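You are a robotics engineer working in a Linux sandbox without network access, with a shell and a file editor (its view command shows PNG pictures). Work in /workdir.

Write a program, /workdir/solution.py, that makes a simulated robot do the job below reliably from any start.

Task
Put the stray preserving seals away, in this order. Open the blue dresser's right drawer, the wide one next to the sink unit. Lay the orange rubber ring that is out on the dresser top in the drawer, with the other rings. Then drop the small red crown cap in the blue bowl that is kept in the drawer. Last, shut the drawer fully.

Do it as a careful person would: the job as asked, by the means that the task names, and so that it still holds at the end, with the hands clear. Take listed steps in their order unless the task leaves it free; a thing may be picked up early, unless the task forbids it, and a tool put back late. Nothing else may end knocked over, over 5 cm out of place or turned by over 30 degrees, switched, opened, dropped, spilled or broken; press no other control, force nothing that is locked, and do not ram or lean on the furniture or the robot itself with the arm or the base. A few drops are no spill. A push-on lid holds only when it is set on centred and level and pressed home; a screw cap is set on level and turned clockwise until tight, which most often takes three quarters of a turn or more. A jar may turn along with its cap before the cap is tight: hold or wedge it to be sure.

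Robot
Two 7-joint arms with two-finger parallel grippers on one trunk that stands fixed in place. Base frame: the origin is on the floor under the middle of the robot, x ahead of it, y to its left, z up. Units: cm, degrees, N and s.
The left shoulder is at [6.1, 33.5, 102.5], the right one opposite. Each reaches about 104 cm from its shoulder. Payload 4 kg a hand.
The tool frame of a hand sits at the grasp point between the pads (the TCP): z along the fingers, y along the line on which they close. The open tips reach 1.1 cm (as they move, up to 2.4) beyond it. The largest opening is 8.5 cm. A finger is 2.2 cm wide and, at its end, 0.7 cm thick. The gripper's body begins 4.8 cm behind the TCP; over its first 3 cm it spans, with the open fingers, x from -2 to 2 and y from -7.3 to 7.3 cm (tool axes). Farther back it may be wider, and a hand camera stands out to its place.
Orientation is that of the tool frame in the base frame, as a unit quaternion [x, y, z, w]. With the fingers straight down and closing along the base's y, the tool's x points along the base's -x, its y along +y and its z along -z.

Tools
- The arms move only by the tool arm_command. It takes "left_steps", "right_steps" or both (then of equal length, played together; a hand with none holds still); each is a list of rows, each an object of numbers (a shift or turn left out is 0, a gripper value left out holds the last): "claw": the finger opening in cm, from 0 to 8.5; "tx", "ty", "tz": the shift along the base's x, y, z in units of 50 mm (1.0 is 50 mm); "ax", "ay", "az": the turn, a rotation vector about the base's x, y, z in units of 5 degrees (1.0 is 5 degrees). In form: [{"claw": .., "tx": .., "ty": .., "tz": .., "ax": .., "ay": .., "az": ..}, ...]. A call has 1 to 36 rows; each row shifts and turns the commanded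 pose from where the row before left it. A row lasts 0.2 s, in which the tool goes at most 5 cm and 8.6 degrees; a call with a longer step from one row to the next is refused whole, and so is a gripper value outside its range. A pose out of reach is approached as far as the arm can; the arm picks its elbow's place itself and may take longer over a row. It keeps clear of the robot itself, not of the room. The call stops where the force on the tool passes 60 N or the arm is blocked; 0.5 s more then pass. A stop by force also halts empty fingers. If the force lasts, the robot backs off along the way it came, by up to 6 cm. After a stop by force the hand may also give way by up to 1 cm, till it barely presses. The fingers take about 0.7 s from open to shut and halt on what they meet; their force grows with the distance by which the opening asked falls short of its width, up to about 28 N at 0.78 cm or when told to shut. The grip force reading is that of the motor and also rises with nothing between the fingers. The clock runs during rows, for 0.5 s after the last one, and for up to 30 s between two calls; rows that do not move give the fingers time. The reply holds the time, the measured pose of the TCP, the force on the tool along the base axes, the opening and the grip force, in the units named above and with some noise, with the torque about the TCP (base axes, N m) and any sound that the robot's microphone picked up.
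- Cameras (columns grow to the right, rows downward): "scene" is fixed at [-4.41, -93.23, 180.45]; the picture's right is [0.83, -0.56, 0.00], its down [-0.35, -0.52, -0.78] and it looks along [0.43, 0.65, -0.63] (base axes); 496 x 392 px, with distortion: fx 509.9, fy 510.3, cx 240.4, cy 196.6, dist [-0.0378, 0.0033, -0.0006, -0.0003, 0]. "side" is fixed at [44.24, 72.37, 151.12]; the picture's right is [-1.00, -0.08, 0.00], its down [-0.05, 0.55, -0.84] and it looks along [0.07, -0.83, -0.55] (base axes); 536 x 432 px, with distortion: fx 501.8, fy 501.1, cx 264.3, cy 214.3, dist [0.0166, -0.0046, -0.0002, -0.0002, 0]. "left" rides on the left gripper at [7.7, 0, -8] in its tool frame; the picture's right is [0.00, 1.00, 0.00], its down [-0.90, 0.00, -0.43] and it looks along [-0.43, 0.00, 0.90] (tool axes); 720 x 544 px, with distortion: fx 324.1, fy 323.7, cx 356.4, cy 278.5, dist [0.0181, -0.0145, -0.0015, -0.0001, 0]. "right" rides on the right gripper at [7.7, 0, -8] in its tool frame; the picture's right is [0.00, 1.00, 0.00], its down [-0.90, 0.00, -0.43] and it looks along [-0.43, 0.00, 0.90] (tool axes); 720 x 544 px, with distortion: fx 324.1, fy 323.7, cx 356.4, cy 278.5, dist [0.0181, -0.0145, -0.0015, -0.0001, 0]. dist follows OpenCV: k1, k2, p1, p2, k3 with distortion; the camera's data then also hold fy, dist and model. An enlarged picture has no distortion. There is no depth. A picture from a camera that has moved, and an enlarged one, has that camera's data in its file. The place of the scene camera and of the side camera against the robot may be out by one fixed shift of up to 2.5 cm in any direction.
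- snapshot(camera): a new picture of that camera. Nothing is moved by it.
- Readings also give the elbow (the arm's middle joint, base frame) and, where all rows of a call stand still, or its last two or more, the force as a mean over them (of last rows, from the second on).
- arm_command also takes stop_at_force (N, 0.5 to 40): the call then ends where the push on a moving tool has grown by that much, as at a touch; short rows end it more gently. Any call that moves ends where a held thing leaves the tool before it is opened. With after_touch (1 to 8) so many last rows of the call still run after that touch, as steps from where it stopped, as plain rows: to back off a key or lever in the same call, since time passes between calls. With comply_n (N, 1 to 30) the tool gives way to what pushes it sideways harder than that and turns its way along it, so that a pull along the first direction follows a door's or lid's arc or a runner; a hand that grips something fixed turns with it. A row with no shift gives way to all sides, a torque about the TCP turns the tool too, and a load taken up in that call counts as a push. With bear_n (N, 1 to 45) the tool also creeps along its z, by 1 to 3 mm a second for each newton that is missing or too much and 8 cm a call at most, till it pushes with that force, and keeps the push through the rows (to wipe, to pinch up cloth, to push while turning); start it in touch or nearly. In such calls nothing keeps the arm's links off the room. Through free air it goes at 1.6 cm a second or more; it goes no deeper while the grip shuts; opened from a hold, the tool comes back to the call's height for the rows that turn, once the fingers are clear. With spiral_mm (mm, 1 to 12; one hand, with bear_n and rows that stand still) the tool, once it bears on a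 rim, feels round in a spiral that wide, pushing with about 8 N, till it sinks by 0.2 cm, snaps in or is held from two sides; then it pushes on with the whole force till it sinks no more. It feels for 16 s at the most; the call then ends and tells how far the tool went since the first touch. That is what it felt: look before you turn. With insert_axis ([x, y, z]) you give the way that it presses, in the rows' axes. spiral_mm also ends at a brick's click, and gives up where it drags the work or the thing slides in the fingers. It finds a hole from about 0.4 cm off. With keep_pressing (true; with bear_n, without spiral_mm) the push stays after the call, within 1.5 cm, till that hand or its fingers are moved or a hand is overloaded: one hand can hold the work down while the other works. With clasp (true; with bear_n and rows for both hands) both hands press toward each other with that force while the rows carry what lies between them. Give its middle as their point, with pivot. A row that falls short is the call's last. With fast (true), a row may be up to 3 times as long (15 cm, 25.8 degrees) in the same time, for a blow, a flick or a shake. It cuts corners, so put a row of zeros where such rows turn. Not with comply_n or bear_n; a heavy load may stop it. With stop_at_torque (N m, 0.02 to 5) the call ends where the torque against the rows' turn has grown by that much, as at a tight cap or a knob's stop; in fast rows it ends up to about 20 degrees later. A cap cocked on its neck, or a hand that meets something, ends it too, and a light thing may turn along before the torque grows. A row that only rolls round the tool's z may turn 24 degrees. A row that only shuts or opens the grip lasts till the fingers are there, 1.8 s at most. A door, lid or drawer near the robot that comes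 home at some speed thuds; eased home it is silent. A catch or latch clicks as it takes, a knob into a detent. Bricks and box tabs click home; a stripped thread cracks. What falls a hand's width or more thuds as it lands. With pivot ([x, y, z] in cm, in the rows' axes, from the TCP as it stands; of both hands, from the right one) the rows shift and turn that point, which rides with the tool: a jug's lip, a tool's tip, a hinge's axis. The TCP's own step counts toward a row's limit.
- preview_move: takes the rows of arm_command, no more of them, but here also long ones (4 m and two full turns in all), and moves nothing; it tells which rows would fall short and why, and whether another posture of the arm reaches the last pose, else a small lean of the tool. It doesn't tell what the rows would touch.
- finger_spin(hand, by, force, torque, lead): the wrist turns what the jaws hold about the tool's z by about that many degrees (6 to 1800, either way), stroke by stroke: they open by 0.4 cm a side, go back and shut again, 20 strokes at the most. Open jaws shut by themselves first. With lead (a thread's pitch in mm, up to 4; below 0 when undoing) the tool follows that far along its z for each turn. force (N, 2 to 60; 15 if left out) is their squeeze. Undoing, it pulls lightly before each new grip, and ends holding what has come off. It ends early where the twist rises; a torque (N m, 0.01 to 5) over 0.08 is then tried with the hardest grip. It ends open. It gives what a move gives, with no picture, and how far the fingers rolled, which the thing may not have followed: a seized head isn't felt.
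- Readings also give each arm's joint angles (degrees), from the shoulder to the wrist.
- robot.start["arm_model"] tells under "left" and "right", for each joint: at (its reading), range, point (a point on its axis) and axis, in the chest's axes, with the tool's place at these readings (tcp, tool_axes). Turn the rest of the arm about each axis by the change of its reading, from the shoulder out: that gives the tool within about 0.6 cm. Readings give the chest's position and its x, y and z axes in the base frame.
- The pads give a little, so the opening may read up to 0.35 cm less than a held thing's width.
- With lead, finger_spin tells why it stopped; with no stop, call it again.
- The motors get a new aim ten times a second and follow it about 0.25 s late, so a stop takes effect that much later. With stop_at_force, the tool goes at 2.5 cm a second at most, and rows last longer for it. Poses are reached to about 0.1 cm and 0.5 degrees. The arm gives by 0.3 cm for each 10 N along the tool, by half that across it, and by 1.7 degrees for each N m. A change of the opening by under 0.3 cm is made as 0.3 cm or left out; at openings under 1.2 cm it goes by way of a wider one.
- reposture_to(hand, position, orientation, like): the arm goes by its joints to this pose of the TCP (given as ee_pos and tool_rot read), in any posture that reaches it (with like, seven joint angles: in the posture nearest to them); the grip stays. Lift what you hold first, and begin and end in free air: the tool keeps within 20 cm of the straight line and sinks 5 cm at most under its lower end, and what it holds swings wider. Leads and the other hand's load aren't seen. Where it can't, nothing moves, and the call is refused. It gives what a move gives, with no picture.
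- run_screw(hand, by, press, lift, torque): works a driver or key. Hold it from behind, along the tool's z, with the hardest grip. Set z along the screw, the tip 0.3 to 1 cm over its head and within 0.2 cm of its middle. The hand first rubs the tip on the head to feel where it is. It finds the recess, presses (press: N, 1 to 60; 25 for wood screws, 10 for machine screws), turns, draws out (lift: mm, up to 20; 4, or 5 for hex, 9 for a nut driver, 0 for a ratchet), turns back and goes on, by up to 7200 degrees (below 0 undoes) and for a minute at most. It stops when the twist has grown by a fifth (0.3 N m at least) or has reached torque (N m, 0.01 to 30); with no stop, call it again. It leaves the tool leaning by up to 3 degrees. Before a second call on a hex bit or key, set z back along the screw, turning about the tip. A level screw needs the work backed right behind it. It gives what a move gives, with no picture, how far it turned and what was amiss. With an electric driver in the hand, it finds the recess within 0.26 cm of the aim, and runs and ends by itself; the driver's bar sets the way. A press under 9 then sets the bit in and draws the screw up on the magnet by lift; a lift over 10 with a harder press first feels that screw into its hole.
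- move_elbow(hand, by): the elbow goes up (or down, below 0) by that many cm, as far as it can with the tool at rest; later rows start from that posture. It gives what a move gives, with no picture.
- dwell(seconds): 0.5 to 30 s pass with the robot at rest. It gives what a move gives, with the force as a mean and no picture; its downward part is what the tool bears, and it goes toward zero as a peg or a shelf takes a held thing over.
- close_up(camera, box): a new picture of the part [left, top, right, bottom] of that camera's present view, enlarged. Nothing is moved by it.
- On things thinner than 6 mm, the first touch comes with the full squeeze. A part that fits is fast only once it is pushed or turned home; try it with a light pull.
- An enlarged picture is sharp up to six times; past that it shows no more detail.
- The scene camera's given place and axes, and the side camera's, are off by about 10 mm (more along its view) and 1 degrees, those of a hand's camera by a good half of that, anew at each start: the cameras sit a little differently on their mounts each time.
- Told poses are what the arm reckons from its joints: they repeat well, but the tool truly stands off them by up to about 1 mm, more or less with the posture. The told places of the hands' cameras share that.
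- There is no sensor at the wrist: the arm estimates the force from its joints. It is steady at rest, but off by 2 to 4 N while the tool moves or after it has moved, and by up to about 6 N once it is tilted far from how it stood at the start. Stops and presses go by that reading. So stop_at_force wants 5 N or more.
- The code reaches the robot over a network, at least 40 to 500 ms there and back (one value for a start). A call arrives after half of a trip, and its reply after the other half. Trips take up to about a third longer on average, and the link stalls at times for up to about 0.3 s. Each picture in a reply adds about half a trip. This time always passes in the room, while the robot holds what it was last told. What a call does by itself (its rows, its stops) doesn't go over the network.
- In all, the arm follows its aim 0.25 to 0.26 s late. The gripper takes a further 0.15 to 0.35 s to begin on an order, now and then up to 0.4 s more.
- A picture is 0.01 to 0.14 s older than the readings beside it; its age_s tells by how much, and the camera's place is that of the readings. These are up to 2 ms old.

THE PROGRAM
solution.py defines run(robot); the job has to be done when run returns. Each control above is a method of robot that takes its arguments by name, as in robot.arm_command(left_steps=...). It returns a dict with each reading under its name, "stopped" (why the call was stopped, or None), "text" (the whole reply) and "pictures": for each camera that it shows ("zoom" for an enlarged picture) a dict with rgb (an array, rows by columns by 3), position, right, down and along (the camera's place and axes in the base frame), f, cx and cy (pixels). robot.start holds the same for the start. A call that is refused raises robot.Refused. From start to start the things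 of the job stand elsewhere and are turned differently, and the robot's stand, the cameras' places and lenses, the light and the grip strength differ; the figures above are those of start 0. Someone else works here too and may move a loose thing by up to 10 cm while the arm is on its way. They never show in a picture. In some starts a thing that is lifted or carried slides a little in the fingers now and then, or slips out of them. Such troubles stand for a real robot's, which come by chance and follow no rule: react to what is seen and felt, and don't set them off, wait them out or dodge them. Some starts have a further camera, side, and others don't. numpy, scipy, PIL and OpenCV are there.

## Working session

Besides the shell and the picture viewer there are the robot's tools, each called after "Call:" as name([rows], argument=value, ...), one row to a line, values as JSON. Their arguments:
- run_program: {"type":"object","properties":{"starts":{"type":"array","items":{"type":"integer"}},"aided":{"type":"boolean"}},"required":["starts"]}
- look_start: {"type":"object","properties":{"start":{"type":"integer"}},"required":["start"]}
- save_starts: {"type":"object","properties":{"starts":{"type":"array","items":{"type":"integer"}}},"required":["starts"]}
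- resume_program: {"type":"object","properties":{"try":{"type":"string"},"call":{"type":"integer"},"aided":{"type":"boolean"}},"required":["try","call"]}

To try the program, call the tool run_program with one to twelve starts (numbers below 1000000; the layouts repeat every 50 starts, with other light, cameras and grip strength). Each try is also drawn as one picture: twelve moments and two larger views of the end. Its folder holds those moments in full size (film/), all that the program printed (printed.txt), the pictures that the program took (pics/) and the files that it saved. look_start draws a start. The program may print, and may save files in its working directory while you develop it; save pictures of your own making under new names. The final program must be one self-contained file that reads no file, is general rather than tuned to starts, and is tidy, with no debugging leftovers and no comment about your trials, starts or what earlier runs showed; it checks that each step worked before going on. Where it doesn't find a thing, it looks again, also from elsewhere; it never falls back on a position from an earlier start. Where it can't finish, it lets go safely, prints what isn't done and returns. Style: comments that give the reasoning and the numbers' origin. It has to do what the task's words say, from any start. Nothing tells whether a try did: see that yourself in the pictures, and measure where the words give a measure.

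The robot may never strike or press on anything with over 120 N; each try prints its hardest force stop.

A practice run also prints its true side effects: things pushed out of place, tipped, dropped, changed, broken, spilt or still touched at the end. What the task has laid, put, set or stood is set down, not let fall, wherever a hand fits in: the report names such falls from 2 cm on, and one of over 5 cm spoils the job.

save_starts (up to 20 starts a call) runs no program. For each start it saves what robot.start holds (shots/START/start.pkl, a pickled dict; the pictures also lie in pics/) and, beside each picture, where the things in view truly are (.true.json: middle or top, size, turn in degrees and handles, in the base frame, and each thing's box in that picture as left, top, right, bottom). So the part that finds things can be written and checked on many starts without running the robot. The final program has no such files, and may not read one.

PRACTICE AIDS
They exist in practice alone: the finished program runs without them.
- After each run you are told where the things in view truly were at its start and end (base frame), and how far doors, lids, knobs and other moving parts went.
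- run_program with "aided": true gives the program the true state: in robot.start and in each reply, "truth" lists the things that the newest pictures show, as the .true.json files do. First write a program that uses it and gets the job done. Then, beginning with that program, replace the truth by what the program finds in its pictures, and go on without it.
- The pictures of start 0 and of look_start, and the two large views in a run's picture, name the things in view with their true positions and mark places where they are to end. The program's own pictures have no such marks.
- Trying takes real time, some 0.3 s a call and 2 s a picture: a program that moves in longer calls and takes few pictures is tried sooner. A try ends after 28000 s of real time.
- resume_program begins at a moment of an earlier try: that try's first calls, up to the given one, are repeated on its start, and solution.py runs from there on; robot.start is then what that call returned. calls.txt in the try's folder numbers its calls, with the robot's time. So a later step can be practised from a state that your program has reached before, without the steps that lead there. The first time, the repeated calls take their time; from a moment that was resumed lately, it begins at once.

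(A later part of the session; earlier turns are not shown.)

View /workdir/v/m1.png

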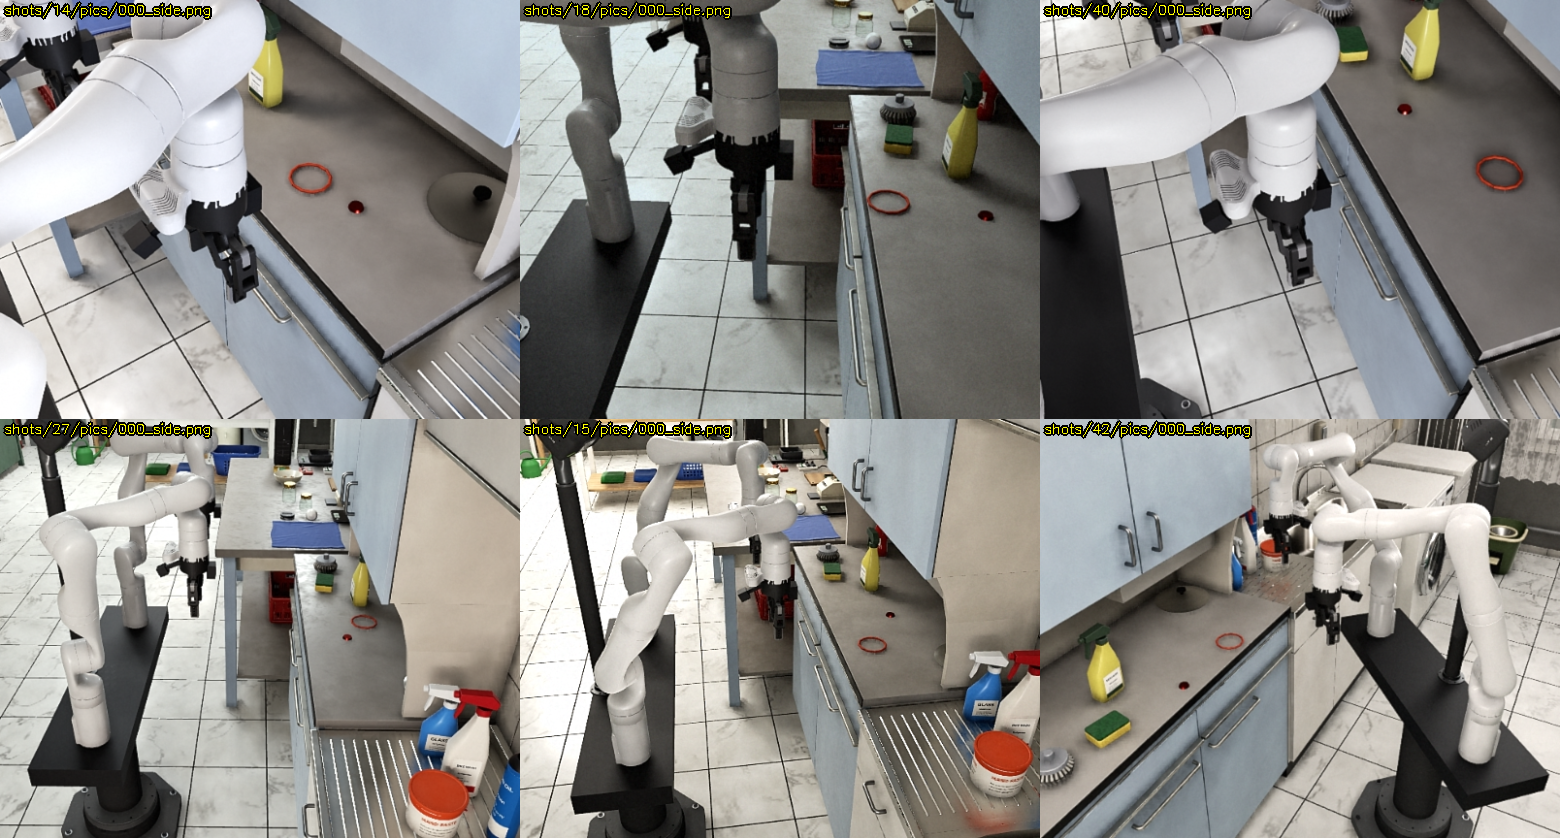

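```bash
cd /workdir && wc -l src/*.py && cat src/00_head.py src/10_arm.py
```

```text
  203 src/00_head.py
  229 src/10_arm.py
  149 src/20_camera.py
   94 src/25_find.py
  123 src/26_chart.py
  173 src/30_body.py
   36 src/40_eyes_aided.py
  514 src/50_job.py
   24 src/90_dbg.py
 1545 total
"""Put the stray preserving seals away in the blue dresser's right drawer.

The order of work: find the dresser, open the drawer, lay the rubber ring beside
the other rings, drop the crown cap in the blue bowl, shut the drawer.

Everything is found with the hand cameras. The robot may stand near, far or askew,
so no posture is fixed: each step offers many ways to hold the hand, and a planner
takes one that keeps the whole arm clear of the furniture and of its joint limits.

Units are cm, degrees and N. A pose is a 4 x 4 matrix in the base frame. "Dresser
coordinates" have their origin on the floor under the middle of the shut drawer's
front, x into the dresser, y to the left and z up.
"""

import itertools
from collections import namedtuple

import cv2
import numpy as np
from scipy.ndimage import map_coordinates
from scipy.optimize import least_squares
from scipy.spatial import cKDTree
from scipy.spatial.transform import Rotation

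SIDES = ("left", "right")
OTHER = {"left": "right", "right": "left"}
UP = np.array([0.0, 0.0, 1.0])
FINGERS_DOWN = np.diag([-1.0, 1.0, -1.0])  # tool axes, closing along y

# The dresser's build, measured by triangulation and by touch (dresser coordinates).
TOP_Z = 89.0             # the work top
TOP_EDGE_X = -1.0        # its black front edge overhangs the drawer fronts
TOP_UNDER_Z = 86.2       # lower border of that edge
TOP_RIGHT_Y = -27.6      # its end at the sink unit
FRONT_HALF = 27.2        # half the drawer front's width
FRONT_TOP_Z = 82.6       # the drawer front's upper edge
FRONT_THICK = 1.6
WALL_X, WALL_TOP_Z = 2.7, 80.2   # inner face and upper edge of the box wall behind the front
RAIL_Z, RAIL_THICK, RAIL_DEPTH = 71.8, 1.2, 2.1  # the flat pull rail along its foot
FLOOR_Z = 73.6           # the drawer's floor
FLOOR_HALF = 23.8        # half that floor's width
TRAVEL = 32.2            # from shut to the end stop

# The things' sizes.
RING_RADIUS, RING_THICK = 4.1, 0.6    # to the middle of the wall; the wall's diameter
CAP_RADIUS = 1.5
BOWL_RADIUS, BOWL_RIM_Z, BOWL_FLOOR_Z = 6.4, 77.8, 74.3

# The hand, from the robot's description.
FULL_OPENING = 8.5
FINGER_HALF = 1.1        # half a finger's width
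FINGER_THICK = 0.7
CAMERA_AT = np.array([7.7, 0.0, -8.0])
CAMERA_TILT = 25.5       # by which it looks across the fingers: asin(0.43)


class Trouble(Exception):
    """A step did not work out; the message says what."""


# ----------------------------------------------------------------------------
# Geometry
# ----------------------------------------------------------------------------

def unit(v):
    return v / np.maximum(np.linalg.norm(v, axis=-1, keepdims=True), 1e-9)


def turn(vector):
    """Rotation matrix of a rotation vector in degrees."""
    return Rotation.from_rotvec(np.asarray(vector, float), degrees=True).as_matrix()


def make_pose(axes, position):
    pose = np.eye(4)
    pose[:3, :3], pose[:3, 3] = axes, position
    return pose


def shifted(pose, shift):
    return make_pose(pose[:3, :3], pose[:3, 3] + shift)


def transform(pose, points):
    return np.asarray(points) @ pose[:3, :3].T + pose[:3, 3]


def pose_steps(start, goal):
    """The shift and the rotation vector that lead from one pose to another."""
    spin = Rotation.from_matrix(goal[:3, :3] @ start[:3, :3].T).as_rotvec(degrees=True)
    return goal[:3, 3] - start[:3, 3], spin


def straight_legs(poses, count):
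    """`count` poses along each straight leg of routes given as (routes, poses, 4, 4)."""
    start, goal = poses[:, :-1], poses[:, 1:]
    relative = goal[..., :3, :3] @ np.swapaxes(start[..., :3, :3], -1, -2)
    spin = Rotation.from_matrix(relative.reshape(-1, 3, 3)).as_rotvec()
    legs = []
    for share in np.arange(1, count + 1) / count:
        pose = start + share * (goal - start)
        part = Rotation.from_rotvec(share * spin).as_matrix().reshape(relative.shape)
        pose[..., :3, :3] = part @ start[..., :3, :3]
        legs.append(pose)
    legs = np.stack(legs, axis=2).reshape(len(poses), -1, 4, 4)
    return np.concatenate([poses[:, :1], legs], axis=1)


def box_distance(points, low, high):
    outside = np.maximum(np.maximum(low - points, points - high), 0)
    return np.sqrt(np.einsum("...i,...i", outside, outside))


def tip_length(opening):
    """How far the finger tips reach past the TCP: 1.1 cm open, 2.4 cm shut.

    The fingers swing on 5.7 cm links, so the tips follow a circle between these.
    """
    return np.sqrt(5.7 ** 2 - (opening / 2 - 0.62) ** 2) - 3.3


class Dresser:
    """Where the dresser stands, how far its drawer is out, and what is in the way."""

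    def __init__(self, x, y, yaw):
        self.drawn = 0.0
        # Till the spray bottle has been seen, the top's left half counts as taken by it.
        self.bottle = (12, 55, 30, 84)
        self.move_to(x, y, yaw)

    def move_to(self, x, y, yaw):
        self.place = np.array([x, y, yaw], float)
        self.frame = make_pose(turn([0, 0, yaw]), [x, y, 0])
        self.inward = self.frame[:3, 0]

    def to_base(self, points):
        return transform(self.frame, points)

    def to_local(self, points):
        return (np.asarray(points) - self.frame[:3, 3]) @ self.frame[:3, :3]

    def hand_axes(self, lean, heading, roll=180):
        """Tool axes: fingers `lean` degrees from straight down, toward `heading`.

        Heading 0 is into the dresser, positive to the left. With roll 180 the hand
        camera is on top, where it stays off the surface; with 0 it is underneath.
        """
        return (self.frame[:3, :3] @ turn([0, 0, heading]) @ turn([0, -lean, 0])
                @ FINGERS_DOWN @ turn([0, 0, roll]))

    def tip_pose(self, tip, axes, opening):
        """The pose that puts the middle between the finger tips at a local point."""
        return make_pose(axes, self.to_base(tip) - tip_length(opening) * axes[:, 2])

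    @staticmethod
    def solids(drawn):
        """What hides the inside of the drawer, as boxes (x0, x1, y0, y1, z0, z1)."""
        front = -drawn
        return [
            (TOP_EDGE_X, 55, -28, 84, TOP_UNDER_Z, TOP_Z),   # work top
            (-0.3, 55, -28, 84, FRONT_TOP_Z, TOP_Z),         # frame over the drawers
            (front, front + FRONT_THICK, -FRONT_HALF, FRONT_HALF, 70.8, FRONT_TOP_Z),
            (front, front + WALL_X, -26, 26, 71, WALL_TOP_Z),
            (front, 55, -26, -FLOOR_HALF, 71, 82),           # the drawer's side walls
            (front, 55, FLOOR_HALF, 26, 71, 82),
        ]

    def boxes(self, drawn):
        """All that the arms keep clear of, with the drawer out by `drawn`."""
        front = -drawn
        return np.array(self.solids(drawn) + [
            (front - RAIL_DEPTH, front, -FRONT_HALF, FRONT_HALF, 71.2, 72.4),
            (front, 55, -26, 26, 71, FLOOR_Z + 1),           # floor, with flat things on it
            (0, 55, -28, 84, 0, FLOOR_Z),                    # cupboard below
            (0, 55, 25, 84, 0, TOP_Z),                       # left drawer
            (-RAIL_DEPTH, 0, 27, 84, 71, 72.5),              # its rail
            (-3.3, 0, -3.5, 58, 64.8, 66.2),                 # door handles
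            (12.3, 55, -28, 84, 123, 220),                   # upper cupboard
            (8.5, 13, 20, 35, 126, 145),                     # its handles
            (26.3, 55, -28, 84, 108.5, 124),                 # box under it
            (23.5, 55, 8, 84, 110, 124),                     # scoops under it
            (17, 55, -28, -24, TOP_Z, 124),                  # its side wall
            (28, 44, -22, -5, TOP_Z, 94),                    # low clutter at the back
            (3, 55, 45, 84, TOP_Z, 96),                      # and on the left half
            (*self.bottle, TOP_Z, 111),
            (-2, 60, -200, TOP_RIGHT_Y, 0, 87),              # sink unit
            (-5.5, 0, -200, -40, 50, 78),                    # its handles
            (10, 60, -200, -28, 87, 113),                    # what stands on it
            (-30, 60, 84, 250, 0, 95),                       # table beyond the dresser
        ], np.float32)

    def hides(self, points, eye):
        """Which local points the solids hide from an eye at a place in the base frame."""
        rays = (self.to_local(eye) - points).astype(np.float32)
        rays[np.abs(rays) < 1e-4] = 1e-4
        hidden = np.zeros(points.shape[:-1], bool)
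        for box in np.array(self.solids(self.drawn), np.float32):
            low, high = (box[::2] - points) / rays, (box[1::2] - points) / rays
            enters, leaves = np.minimum(low, high).max(axis=-1), np.maximum(low, high).min(axis=-1)
            hidden |= np.maximum(enters, 0) < np.minimum(leaves, 1)
        return hidden


# ----------------------------------------------------------------------------
# Arm model and planner
# ----------------------------------------------------------------------------

# The robot's own plate, mast with head, and pedestal, as boxes in the base frame.
PLATE = (-12, 16.2, -46.5, 46.5, 69, 74.2)
TRUNK = np.array([PLATE, (-9, -1, -4, 4, 74, 145), (-16, 5, -13, 13, 140, 175),
                  (-9, 9, -9, 9, 0, 70)], np.float32)
# Balls along shoulder-elbow, elbow-wrist and the wrist; the joint housings set the radii.
LINK_SHARES = np.linspace(0, 1, 6)[:, None]
LINK_RADII = np.array([6.0] * 6 + [6.0] + [5.0] * 5)


def hand_balls(opening, with_tips):
    """Balls (x, y, z, radius) in the tool frame that cover the hand."""
    half, tip = opening / 2, tip_length(opening)
    balls = [(0, 0, z, 3.9) for z in (-12, -15.5, -19, -22.5, -26)]
    balls += [(8.3, 0, -10, 2.2), (5.5, 0, -12.3, 1.4), (6, 0, -16, 2.3)]  # cameras
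    for s in (-1, 1):
        balls += [(0, s * (half + 1.3), tip - 4.4, 2.0), (0, s * (half + 1.6), tip - 6.8, 2.1),
                  (0, s * (4.4 + opening / 9), -7.5, 2.2), (0, s * 1.8, -9, 2.7),
                  (6, s * 3, -16, 2.3),                                    # wrist camera
                  (-4.8, s, -10.2, 1.7), (-4.8, s, -12.2, 1.7)]            # plug housing
        if with_tips:
            balls += [(0, s * (half + 0.4), tip - 1.0, 1.4)]
    return np.array(balls, np.float32)


class Arm:
    """Kinematics of one arm, for many postures at once."""

    def __init__(self, side, start):
        model = start["arm_model"][side]
        chest = make_pose(np.array(start["chest axes"]).T, start["chest position"])
        self.rest = np.array(model["at"])
        self.low, self.high = np.array(model["range"]).T
        self.axes = unit(np.array(model["axis"]) @ chest[:3, :3].T)
        self.points = transform(chest, model["point"])
        tool_axes = Rotation.from_matrix(np.array(model["tool_axes"]).T).as_matrix()
        self.tool = chest @ make_pose(tool_axes, model["tcp"])
        self.twists = np.zeros((7, 4, 4))
        for twist, axis, point in zip(self.twists, self.axes, self.points):
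            twist[:3, :3] = np.cross(np.eye(3), axis)
            twist[:3, 3] = -np.cross(axis, point)
        # A table of postures with the upper arm raised, to start searches from.
        low, high = self.low + 10, self.high - 10
        low[1] = -60
        self.table = np.random.default_rng(0).uniform(low, high, (60000, 7))
        self.index = cKDTree(self.features(self.forward(self.table)[0]))

    @staticmethod
    def features(pose):
        wrist = pose[..., :3, 3] - 31 * pose[..., :3, 2]
        return np.concatenate([wrist, 20 * pose[..., :3, 2], 10 * pose[..., :3, 0]], -1)

    def forward(self, joints):
        """Tool poses, and the joints' points and axes, for (n, 7) joint angles."""
        angles = np.radians(joints - self.rest)[..., None, None]
        chain = np.broadcast_to(np.eye(4), (len(joints), 4, 4))
        points, axes = [], []
        for j, twist in enumerate(self.twists):
            points.append(chain[:, :3, :3] @ self.points[j] + chain[:, :3, 3])
            axes.append(chain[:, :3, :3] @ self.axes[j])
            chain = chain @ (np.eye(4) + np.sin(angles[:, j]) * twist
                             + (1 - np.cos(angles[:, j])) * (twist @ twist))
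        return chain @ self.tool, np.stack(points, 1), np.stack(axes, 1)

    def solve(self, joints, goals, rounds):
        """Move postures to the goal poses by least joint motion; also tell which arrive."""
        for _ in range(rounds + 1):
            pose, points, axes = self.forward(joints)
            spin = np.cross(pose[:, :3, :3], goals[:, :3, :3], axis=1).sum(axis=2) / 2
            miss = np.concatenate([goals[:, :3, 3] - pose[:, :3, 3], 30 * spin], 1)
            lever = np.cross(axes, pose[:, None, :3, 3] - points)
            jacobian = np.concatenate([lever, 30 * axes], 2)
            damped = np.swapaxes(jacobian, 1, 2) @ jacobian + np.eye(6)
            step = np.degrees(jacobian @ np.linalg.solve(damped, miss[..., None]))[..., 0]
            step /= np.maximum(1, np.abs(step).max(axis=1, keepdims=True) / 25)
            joints = np.clip(joints + step, self.low, self.high)
        facing = np.einsum("nij,nij->n", pose[:, :3, :3], goals[:, :3, :3]) > 2
        return joints, facing & (np.linalg.norm(miss, axis=1) < 0.5)

    def link_balls(self, joints):
        """Tool poses and the centres of the balls on upper arm and forearm."""
        pose, points, _ = self.forward(joints)
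        shoulder, elbow, wrist = (points[:, j, None] for j in (1, 3, 5))
        return pose, np.concatenate([shoulder + LINK_SHARES * (elbow - shoulder),
                                     elbow + LINK_SHARES * (wrist - elbow)], 1)

    def all_balls(self, joints):
        """(x, y, z, radius) of the whole arm in one posture, as an obstacle."""
        pose, links = self.link_balls(joints[None])
        hand = hand_balls(FULL_OPENING, True)
        return np.vstack([np.c_[links[0], LINK_RADII], self.column(),
                          np.c_[transform(pose[0], hand[:, :3]), hand[:, 3]]])

    def column(self):
        """Balls on the fixed column under the shoulder."""
        return np.array([(*self.points[0, :2], z, 5.5) for z in (77, 83, 89, 95, 102)])


class Space:
    """Clearances of one arm from the furniture, the trunk, the other arm and itself."""

    def __init__(self, arm, dresser, others, hand):
        self.arm, self.dresser, self.others, self.hand = arm, dresser, others, hand

    def gap(self, centres, radii, drawn):
        """The least gap of each set of (n, balls, 3) centres to all that stands still."""
        centres = centres.astype(np.float32)
        local = self.dresser.to_local(centres).astype(np.float32)
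        nearest = np.full(centres.shape[:2], np.inf, np.float32)
        for points, boxes in ((local, self.dresser.boxes(drawn)), (centres, TRUNK)):
            for box in boxes:
                nearest = np.minimum(nearest, box_distance(points, box[::2], box[1::2]))
        for ball in self.others:
            nearest = np.minimum(nearest, box_distance(centres, ball[:3], ball[:3]) - ball[3])
        return (nearest - radii).min(axis=1)

    def hand_centres(self, poses):
        return self.hand[:, :3] @ np.swapaxes(poses[:, :3, :3], 1, 2) + poses[:, None, :3, 3]

    def hand_gap(self, poses, drawn):
        return self.gap(self.hand_centres(poses), self.hand[:, 3], drawn)

    def link_gap(self, joints, drawn):
        pose, links = self.arm.link_balls(joints)
        # The hand and the forearm's far half can also meet their own column and upper arm.
        outer = np.concatenate([links[:, 9:], self.hand_centres(pose)], 1)
        column = np.broadcast_to(self.arm.column()[:, :3], (len(joints), 5, 3))
        inner = np.concatenate([column, links[:, 1:3]], 1)
        own = np.linalg.norm(outer[:, :, None] - inner[:, None], axis=3).min(axis=2)
        own = (own - np.r_[LINK_RADII[9:], self.hand[:, 3]] - 6).min(axis=1)
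        return np.minimum(own, self.gap(links[:, 1:], LINK_RADII[1:], drawn))

    def posture_gap(self, joints):
        drawn = self.dresser.drawn
        return np.minimum(self.link_gap(joints, drawn),
                          self.hand_gap(self.arm.forward(joints)[0], drawn))

    def find_path(self, start, goal):
        """Postures from start to goal, joined by free straight joint moves, or None.

        Two random trees grow toward each other; then corners are cut where possible.
        """
        ends = self.posture_gap(np.array([start, goal]))

        def free_part(a, b):
            """The postures, 2 degrees apart, on the way from a to b till one is too near."""
            way = np.linspace(a, b, int(np.abs(b - a).max() / 2) + 2)
            # 3 cm is wanted, less only near an end that itself has less.
            need = np.full(len(way), 3.0)
            for end, gap in zip((start, goal), ends):
                need = np.minimum(need, gap - 0.3 + 0.06 * np.abs(way - end).max(axis=1))
            blocked = np.flatnonzero(self.posture_gap(way) < need)
            return (way, True) if len(blocked) == 0 else (way[:max(blocked[0], 1)], False)

        if free_part(start, goal)[1]:
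            return [start, goal]
        rng = np.random.default_rng(0)
        low = np.maximum(np.minimum(start, goal) - 45, self.arm.low + 5)
        high = np.minimum(np.maximum(start, goal) + 45, self.arm.high - 5)
        trees = [[start]], [[goal]]  # each node is kept as its whole branch
        for attempt in range(400):
            aim, tips = rng.uniform(low, high), []
            for tree in trees[::1 if attempt % 2 else -1]:
                branch = min(tree, key=lambda b: np.linalg.norm(b[-1] - aim))
                way, whole = free_part(branch[-1], aim)
                aim = way[-1] if whole and tips else way[min(len(way) * 2 // 3, 25)]
                tree.append(branch + [aim])
                tips.append(aim)
            if whole:
                nodes = trees[0][-1] + trees[1][-1][::-1]
                path, here = [start], 0
                while here < len(nodes) - 1:
                    here = next((k for k in range(len(nodes) - 1, here + 1, -1)
                                 if free_part(nodes[here], nodes[k])[1]), here + 1)
                    path.append(nodes[here])
                return path
        return None


# One way to do a step: the hand, the poses that it passes in straight lines, how far
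# the drawer is out at each of them, a cost, and what the step wants to remember.
Way = namedtuple("Way", "side poses drawn cost note", defaults=(None, 0.0, None))
LEG_SAMPLES = 4


def shortfall(have, want):
    return np.maximum(0, 1 - have / want) ** 2


def rate_ways(space, ways, now):
    """[(cost, way, first posture)] for the ways that one arm can go, in several postures."""
    arm = space.arm
    poses = straight_legs(np.array([way.poses for way in ways]), LEG_SAMPLES)
    count, length = poses.shape[:2]
    keys = ways[0].drawn or [space.dresser.drawn] * len(ways[0].poses)
    drawn = np.interp(np.arange(length) / LEG_SAMPLES, np.arange(len(keys)), keys)
    hand = np.min([space.hand_gap(poses[:, k], drawn[k]) for k in range(length)], axis=0)
    which = np.flatnonzero(hand > 0.3)
    if len(which) == 0:
        return []
    seeds = arm.table[arm.index.query(arm.features(poses[which, 0]), 16)[1]]
    seeds[:, 0] = now
    joints, which = seeds.reshape(-1, 7), np.repeat(which, 16)
    first, links = joints, np.full(len(which), np.inf)
    limits, elbow, wrist = links.copy(), links.copy(), links.copy()
    for k in range(length):
        if len(which) == 0:
            return []
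        joints, keep = arm.solve(joints, poses[which, k], 12 if k == 0 else 3)
        first = joints if k == 0 else first
        links = np.minimum(links, space.link_gap(joints, drawn[k]))
        limits = np.minimum(limits, np.minimum(joints - arm.low, arm.high - joints).min(axis=1))
        elbow = np.minimum(elbow, joints[:, 3])           # 0: stretched out
        wrist = np.minimum(wrist, np.abs(joints[:, 5]))   # 0: two wrist axes in line
        keep &= (links > 1.5) & (limits > 4) & (elbow > 12)
        which, joints, first, links, limits, elbow, wrist = (
            a[keep] for a in (which, joints, first, links, limits, elbow, wrist))
    # The arm picks its elbow's place itself on straight moves, so the links and the
    # joints are given much more room than the hand, whose path is certain.
    # With the second joint at 0, two shoulder axes are in line and a posture is not hit well.
    cost = (6 * shortfall(hand[which], 2) + 6 * shortfall(links, 7) + 6 * shortfall(limits, 25)
            + 4 * shortfall(elbow, 45) + 3 * shortfall(wrist, 25)
            + shortfall(np.abs(first[:, 1]), 15) + np.linalg.norm(first - now, axis=1) / 200)
    return [(c + ways[w].cost, ways[w], q) for c, w, q in zip(cost, which, first)]
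```

```bash
cd /workdir && cat src/20_camera.py src/25_find.py
```

```text
# ----------------------------------------------------------------------------
# Pictures
# ----------------------------------------------------------------------------

def sample(image, pixels):
    """Bilinear values of an image at (..., 2) pixels; NaN outside of it."""
    rows, cols = pixels[..., 1], pixels[..., 0]
    return map_coordinates(image, [rows, cols], order=1, cval=np.nan)


def grid(xs, ys, z):
    """Points (len(xs), len(ys), 3) on a level plane."""
    return np.stack(np.broadcast_arrays(xs[:, None], ys[None], z), axis=-1)


class View:
    """One picture of a hand camera, with the camera's place in the base frame.

    `error` is the mount's error: a shift (cm) and a turn (degrees) in camera axes.
    """

    def __init__(self, picture, error=(0.0,) * 6):
        self.focal = np.array([picture["f"], picture.get("fy", picture["f"])])
        self.centre = np.array([picture["cx"], picture["cy"]])
        self.dist = np.array(picture.get("dist", np.zeros(5)), float)
        told_axes = np.array([picture[k] for k in ("right", "down", "along")]).T
        self.position = picture["position"] + told_axes @ error[:3]
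        self.axes = told_axes @ turn(error[3:])
        rgb = cv2.GaussianBlur(np.asarray(picture["rgb"], np.float32), (0, 0), 0.8)
        self.grey = rgb.mean(axis=2)
        # Logarithms make contrasts the same in dim and in bright light; the 12
        # keeps the grain of near-black pixels from counting as contrast.
        logs = np.log(rgb + 12)
        self.light = logs.mean(axis=2)
        # The brighter part of a picture is floor, work top or drawer lining, all
        # nearly white, so its colour is taken for the camera's colour cast.
        logs -= np.median(logs[self.light >= np.percentile(self.light, 60)], axis=0)
        self.red = logs[..., 0] - logs[..., 1]
        self.blue = logs[..., 2] - logs[..., 0]

    def pixels_of(self, local):
        """Pixels of points in camera axes; far off the picture for those out of sight."""
        depth = np.maximum(local[..., 2], 1e-3)
        x, y = local[..., 0] / depth, local[..., 1] / depth
        k1, k2, p1, p2, k3 = self.dist
        r2 = np.minimum(x * x + y * y, 3.0)  # the lens model folds back farther out
        gain = 1 + r2 * (k1 + r2 * (k2 + r2 * k3))
        bent = np.stack([x * gain + 2 * p1 * x * y + p2 * (r2 + 2 * x * x),
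                         y * gain + 2 * p2 * x * y + p1 * (r2 + 2 * y * y)], -1)
        return np.where(r2[..., None] < 3.0, bent * self.focal + self.centre, -1e4)

    def project(self, points):
        return self.pixels_of((points - self.position) @ self.axes)

    def blank_hand(self, pose, opening):
        """Set the pixels that show the camera's own hand to NaN: nothing is known there."""
        rows, cols = np.indices(self.grey.shape)
        plane = (np.dstack([cols, rows]) - self.centre) / self.focal
        rays = np.dstack([plane, np.ones_like(rows)]) @ self.axes.T @ pose[:3, :3]
        eye = (self.position - pose[:3, 3]) @ pose[:3, :3]
        hand, half = np.zeros(rows.shape, bool), opening / 2
        # Each ray is tested against the hand's outline at several planes across the fingers.
        for x in np.linspace(-1, 1, 9) * (FINGER_HALF + 0.15):
            crossing = eye + rays * (x - eye[0]) / np.minimum(rays[..., :1], -1e-6)
            out, back = np.abs(crossing[..., 1]), tip_length(opening) - crossing[..., 2]
            outer = np.interp(back, (0, 3.3, 6), (half + 1.1, half + 2.3, 7.8))
            hand |= (back > -0.15) & (out < outer) & ((out > half - 0.15) | (crossing[..., 2] < -3.8))
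        for image in (self.grey, self.light, self.red, self.blue):
            image[hand] = np.nan
        return self


def edge_points(edges):
    """Points on model edges, each given as (start, end, way to its brighter side, count).

    Each point comes with two neighbours: one along the edge and one on that side.
    """
    return np.array([[point, point + 0.05 * unit(np.subtract(end, start)),
                      point + 0.05 * np.array(brighter)]
                     for start, end, brighter, count in edges
                     for point in np.linspace(start, end, count)])


def edge_normals(pixels):
    """Unit normals toward the brighter side, for the pixels of `edge_points`."""
    along = unit(pixels[:, 1] - pixels[:, 0])
    normal = np.c_[-along[:, 1], along[:, 0]]
    return normal * np.sign(np.sum(normal * (pixels[:, 2] - pixels[:, 0]), 1, keepdims=True))


def nearest_edges(grey, pixels, reach):
    """Find, for model edge points, the picture's edge within `reach` pixels across each.

    Returns the edge's pixels, and normals that are zero where no edge was found.
    """
    middle, normal = pixels[:, 0], edge_normals(pixels)
    steps = np.arange(-reach - 1, reach + 1.1, 0.5)
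    profile = sample(grey, middle[:, None] + steps[:, None] * normal[:, None])
    rise = np.nan_to_num(profile[:, 4:] - profile[:, :-4], nan=0.0)  # over 2 pixels
    best = rise.argmax(axis=1)
    inner = np.clip(best, 1, rise.shape[1] - 2)
    before, peak, after = (rise[np.arange(len(rise)), inner + k] for k in (-1, 0, 1))
    between = 0.5 * (before - after) / np.minimum(before - 2 * peak + after, -1e-6)
    offset = steps[inner + 2] + 0.5 * np.clip(between, -1, 1)
    found = (best == inner) & (peak > 3)  # the grain is 1 to 2 grey levels
    return middle + offset[:, None] * normal, normal * found[:, None]


def fit_edges(views, pixels_for, guess, spread):
    """The numbers near `guess` at which `pixels_for(view, numbers)` lie on edges."""
    def misses(numbers, edges):
        across = [np.sum((pixels_for(view, numbers)[:, 0] - pixels) * normals, axis=1)
                  for view, (pixels, normals) in zip(views, edges)]
        return np.concatenate(across + [(numbers - guess) / spread])

    numbers = guess
    for reach in (6, 4, 3):
        edges = [nearest_edges(view.grey, pixels_for(view, numbers), reach) for view in views]
        numbers = least_squares(misses, numbers, loss="soft_l1", args=(edges,)).x
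    return numbers


def mount_error(picture, pose, opening):
    """Measure how a hand camera truly sits, from the open finger pads in its picture.

    Its told place can be off by 2 cm, more than the play around the ring's wall.
    """
    view, tip = View(picture), tip_length(opening)
    edges = []
    for s in (-1, 1):
        # The pad's dark inner face (its near edge is bevelled by 1.3 mm), and the
        # rear end of its grey flank, 3.75 cm behind the tip.
        y, flank = s * opening / 2, s * (opening / 2 + 0.13)
        edges += [([FINGER_HALF, flank, -2.2], [FINGER_HALF, flank, 0.4], [1, 0, 0], 12),
                  ([-FINGER_HALF, y, -2.2], [-FINGER_HALF, y, 0.4], [-1, 0, 0], 12),
                  ([-0.5, y, tip], [0.5, y, tip], [0, 0, 1], 10),
                  ([FINGER_HALF, y + 0.25 * s, tip - 3.75],
                   [FINGER_HALF, y + 0.55 * s, tip - 3.75], [0, 0, 1], 4)]
    points = (transform(pose, edge_points(edges)) - view.position) @ view.axes
    across_view, along_view = np.arange(-1.75, 1.8, 0.125), np.arange(-3, 3.1, 0.15)
    shifts = np.array(list(itertools.product(across_view, across_view, along_view)))
    pixels = view.pixels_of(points[None, :, 0] - shifts[:, None])
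    across = 2.5 * edge_normals(view.pixels_of(points))
    contrast = sample(view.light, pixels + across) - sample(view.light, pixels - across)
    best = shifts[np.nan_to_num(np.clip(contrast, -0.4, 0.4)).mean(axis=1).argmax()]
    return fit_edges([view], lambda v, e: v.pixels_of((points - e[:3]) @ turn(e[3:])),
                     np.r_[best, 0, 0, 0], 0.5)


# ----------------------------------------------------------------------------
# Finding things
# ----------------------------------------------------------------------------

def seen(view, image, dresser, points):
    """An image's values at points given in dresser coordinates."""
    return sample(image, view.project(dresser.to_base(points)))


def evidence(contrast, most, axis=-1):
    """Sum of contrasts, each counting for 1 at the most; unseen places count for nothing."""
    return np.nansum(np.clip(contrast / most, -1, 1), axis=axis)


def find_dresser(views):
    """The dresser, with its drawer shut, in pictures from above its front; or None.

    The top's black edge over a blue front gives its distance and yaw. Where the blue
    ends at the white sink unit, and the gap between the drawers, give the rest.
    """
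    distances, ys = np.arange(30, 110, 0.4), np.arange(-90, 91, 4.0)
    best = (0, 0, 0)
    for yaw in np.arange(-75, 76, 1.0):
        trial, score = Dresser(0, 0, yaw), 0
        for view in views:
            # Two heights in the band keep the floor's thin joints from passing for it.
            top, upper, lower = (seen(view, view.light, trial, grid(distances + x, ys, z))
                                 for x, z in ((0, TOP_Z), (TOP_EDGE_X, 88.4), (TOP_EDGE_X, 87)))
            front, floor = (seen(view, view.blue, trial, grid(distances + x, ys, z))
                            for x, z in ((0, 25), (-12, 0)))
            band = np.minimum((top - np.maximum(upper, lower)) / 0.6, (front - floor) / 0.1)
            score = score + evidence(np.maximum(band, 0), 1)
        best = max(best, (score.max(), yaw, distances[score.argmax()]))
    length, yaw, distance = best
    trial, ys, score = Dresser(0, 0, yaw), np.arange(-90, 90, 0.2), 0
    for view in views:
        def on_front(image, y, heights):
            return np.stack([seen(view, image, trial, grid(np.array([distance]), ys + y, z))[0]
                             for z in heights], axis=-1)

        heights = np.arange(74.5, 82)
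        beside = np.minimum(*(on_front(view.light, FRONT_HALF + y, heights) for y in (-0.8, 1.3)))
        score = score + evidence(beside - on_front(view.light, FRONT_HALF + 0.25, heights), 0.3)
        heights = np.arange(15, 61, 6)
        score = score + evidence(on_front(view.blue, -FRONT_HALF + 2, heights)
                                 - on_front(view.blue, -FRONT_HALF - 5, heights), 0.15)
    print('ROUGH', np.round([length, score.max()], 1))
    if length < 10 or score.max() < 10:  # 40 cm of the band, and ten points at the sides
        return None
    edges = edge_points([
        ([TOP_EDGE_X, -26, TOP_Z], [TOP_EDGE_X, 70, TOP_Z], [1, 0, 0], 49),
        ([0, FRONT_HALF, 74.5], [0, FRONT_HALF, 81.5], [0, -1, 0], 8),
        ([0, FRONT_HALF + 0.5, 74.5], [0, FRONT_HALF + 0.5, 81.5], [0, 1, 0], 8)])
    rough = np.r_[trial.to_base([distance, ys[score.argmax()], 0])[:2], yaw]
    return Dresser(*fit_edges(views, lambda view, place: view.project(Dresser(*place).to_base(edges)),
                              rough, 1.0))


def find_drawn(view, dresser):
    """How far the drawer is out; None if under 6 cm, or if its front is out of sight.

    The upper face of its front is lighter and bluer than all that lies behind it.
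    """
    drawn, ys = np.arange(6, TRAVEL + 1, 0.1), np.arange(-22, 23.0)

    def behind(image, x):
        return seen(view, image, dresser, grid(x - drawn, ys, FRONT_TOP_Z))

    both = view.light + view.blue
    step = behind(both, FRONT_THICK - 0.3) - behind(both, FRONT_THICK + 0.3)
    lining = np.max([behind(view.blue, x) for x in (3.3, 4.2, 5.1)], axis=0)
    bluer = behind(view.blue, FRONT_THICK - 0.4) - lining > 0.1
    score = evidence(step * bluer, 0.5)
    print('DRAWN %.1f score %.1f' % (drawn[score > 0.9 * score.max()].mean() if score.max() > 0 else 0, score.max()))
    return drawn[score > 0.9 * score.max()].mean() if score.max() > 5 else None


def find_bottle(view, dresser):
    """The footprint (x0, x1, y0, y1) of the yellow spray bottle on the top, or None."""
    yellow = ((view.blue < -0.45) & (view.red < 0.25)).astype(np.uint8)
    whole = np.zeros(yellow.shape, np.float32)  # with the label filled in
    for outline in cv2.findContours(yellow, cv2.RETR_EXTERNAL, cv2.CHAIN_APPROX_SIMPLE)[0]:
        cv2.fillConvexPoly(whole, cv2.convexHull(outline), 1)
    cells = grid(np.arange(0, 45, 0.5), np.arange(-28, 70, 0.5), TOP_Z)
    under = cells[np.all([seen(view, whole, dresser, cells + height * UP) > 0.5
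                          for height in (1, 5, 9)], axis=0)]
    if len(under) < 40:
        return None
    # The places that it hides pass this test too; it is 6 cm deep.
    near = under[:, 0].min()
    ys = under[under[:, 0] < near + 6, 1]
    return near, near + 6, ys.min(), ys.max()
```

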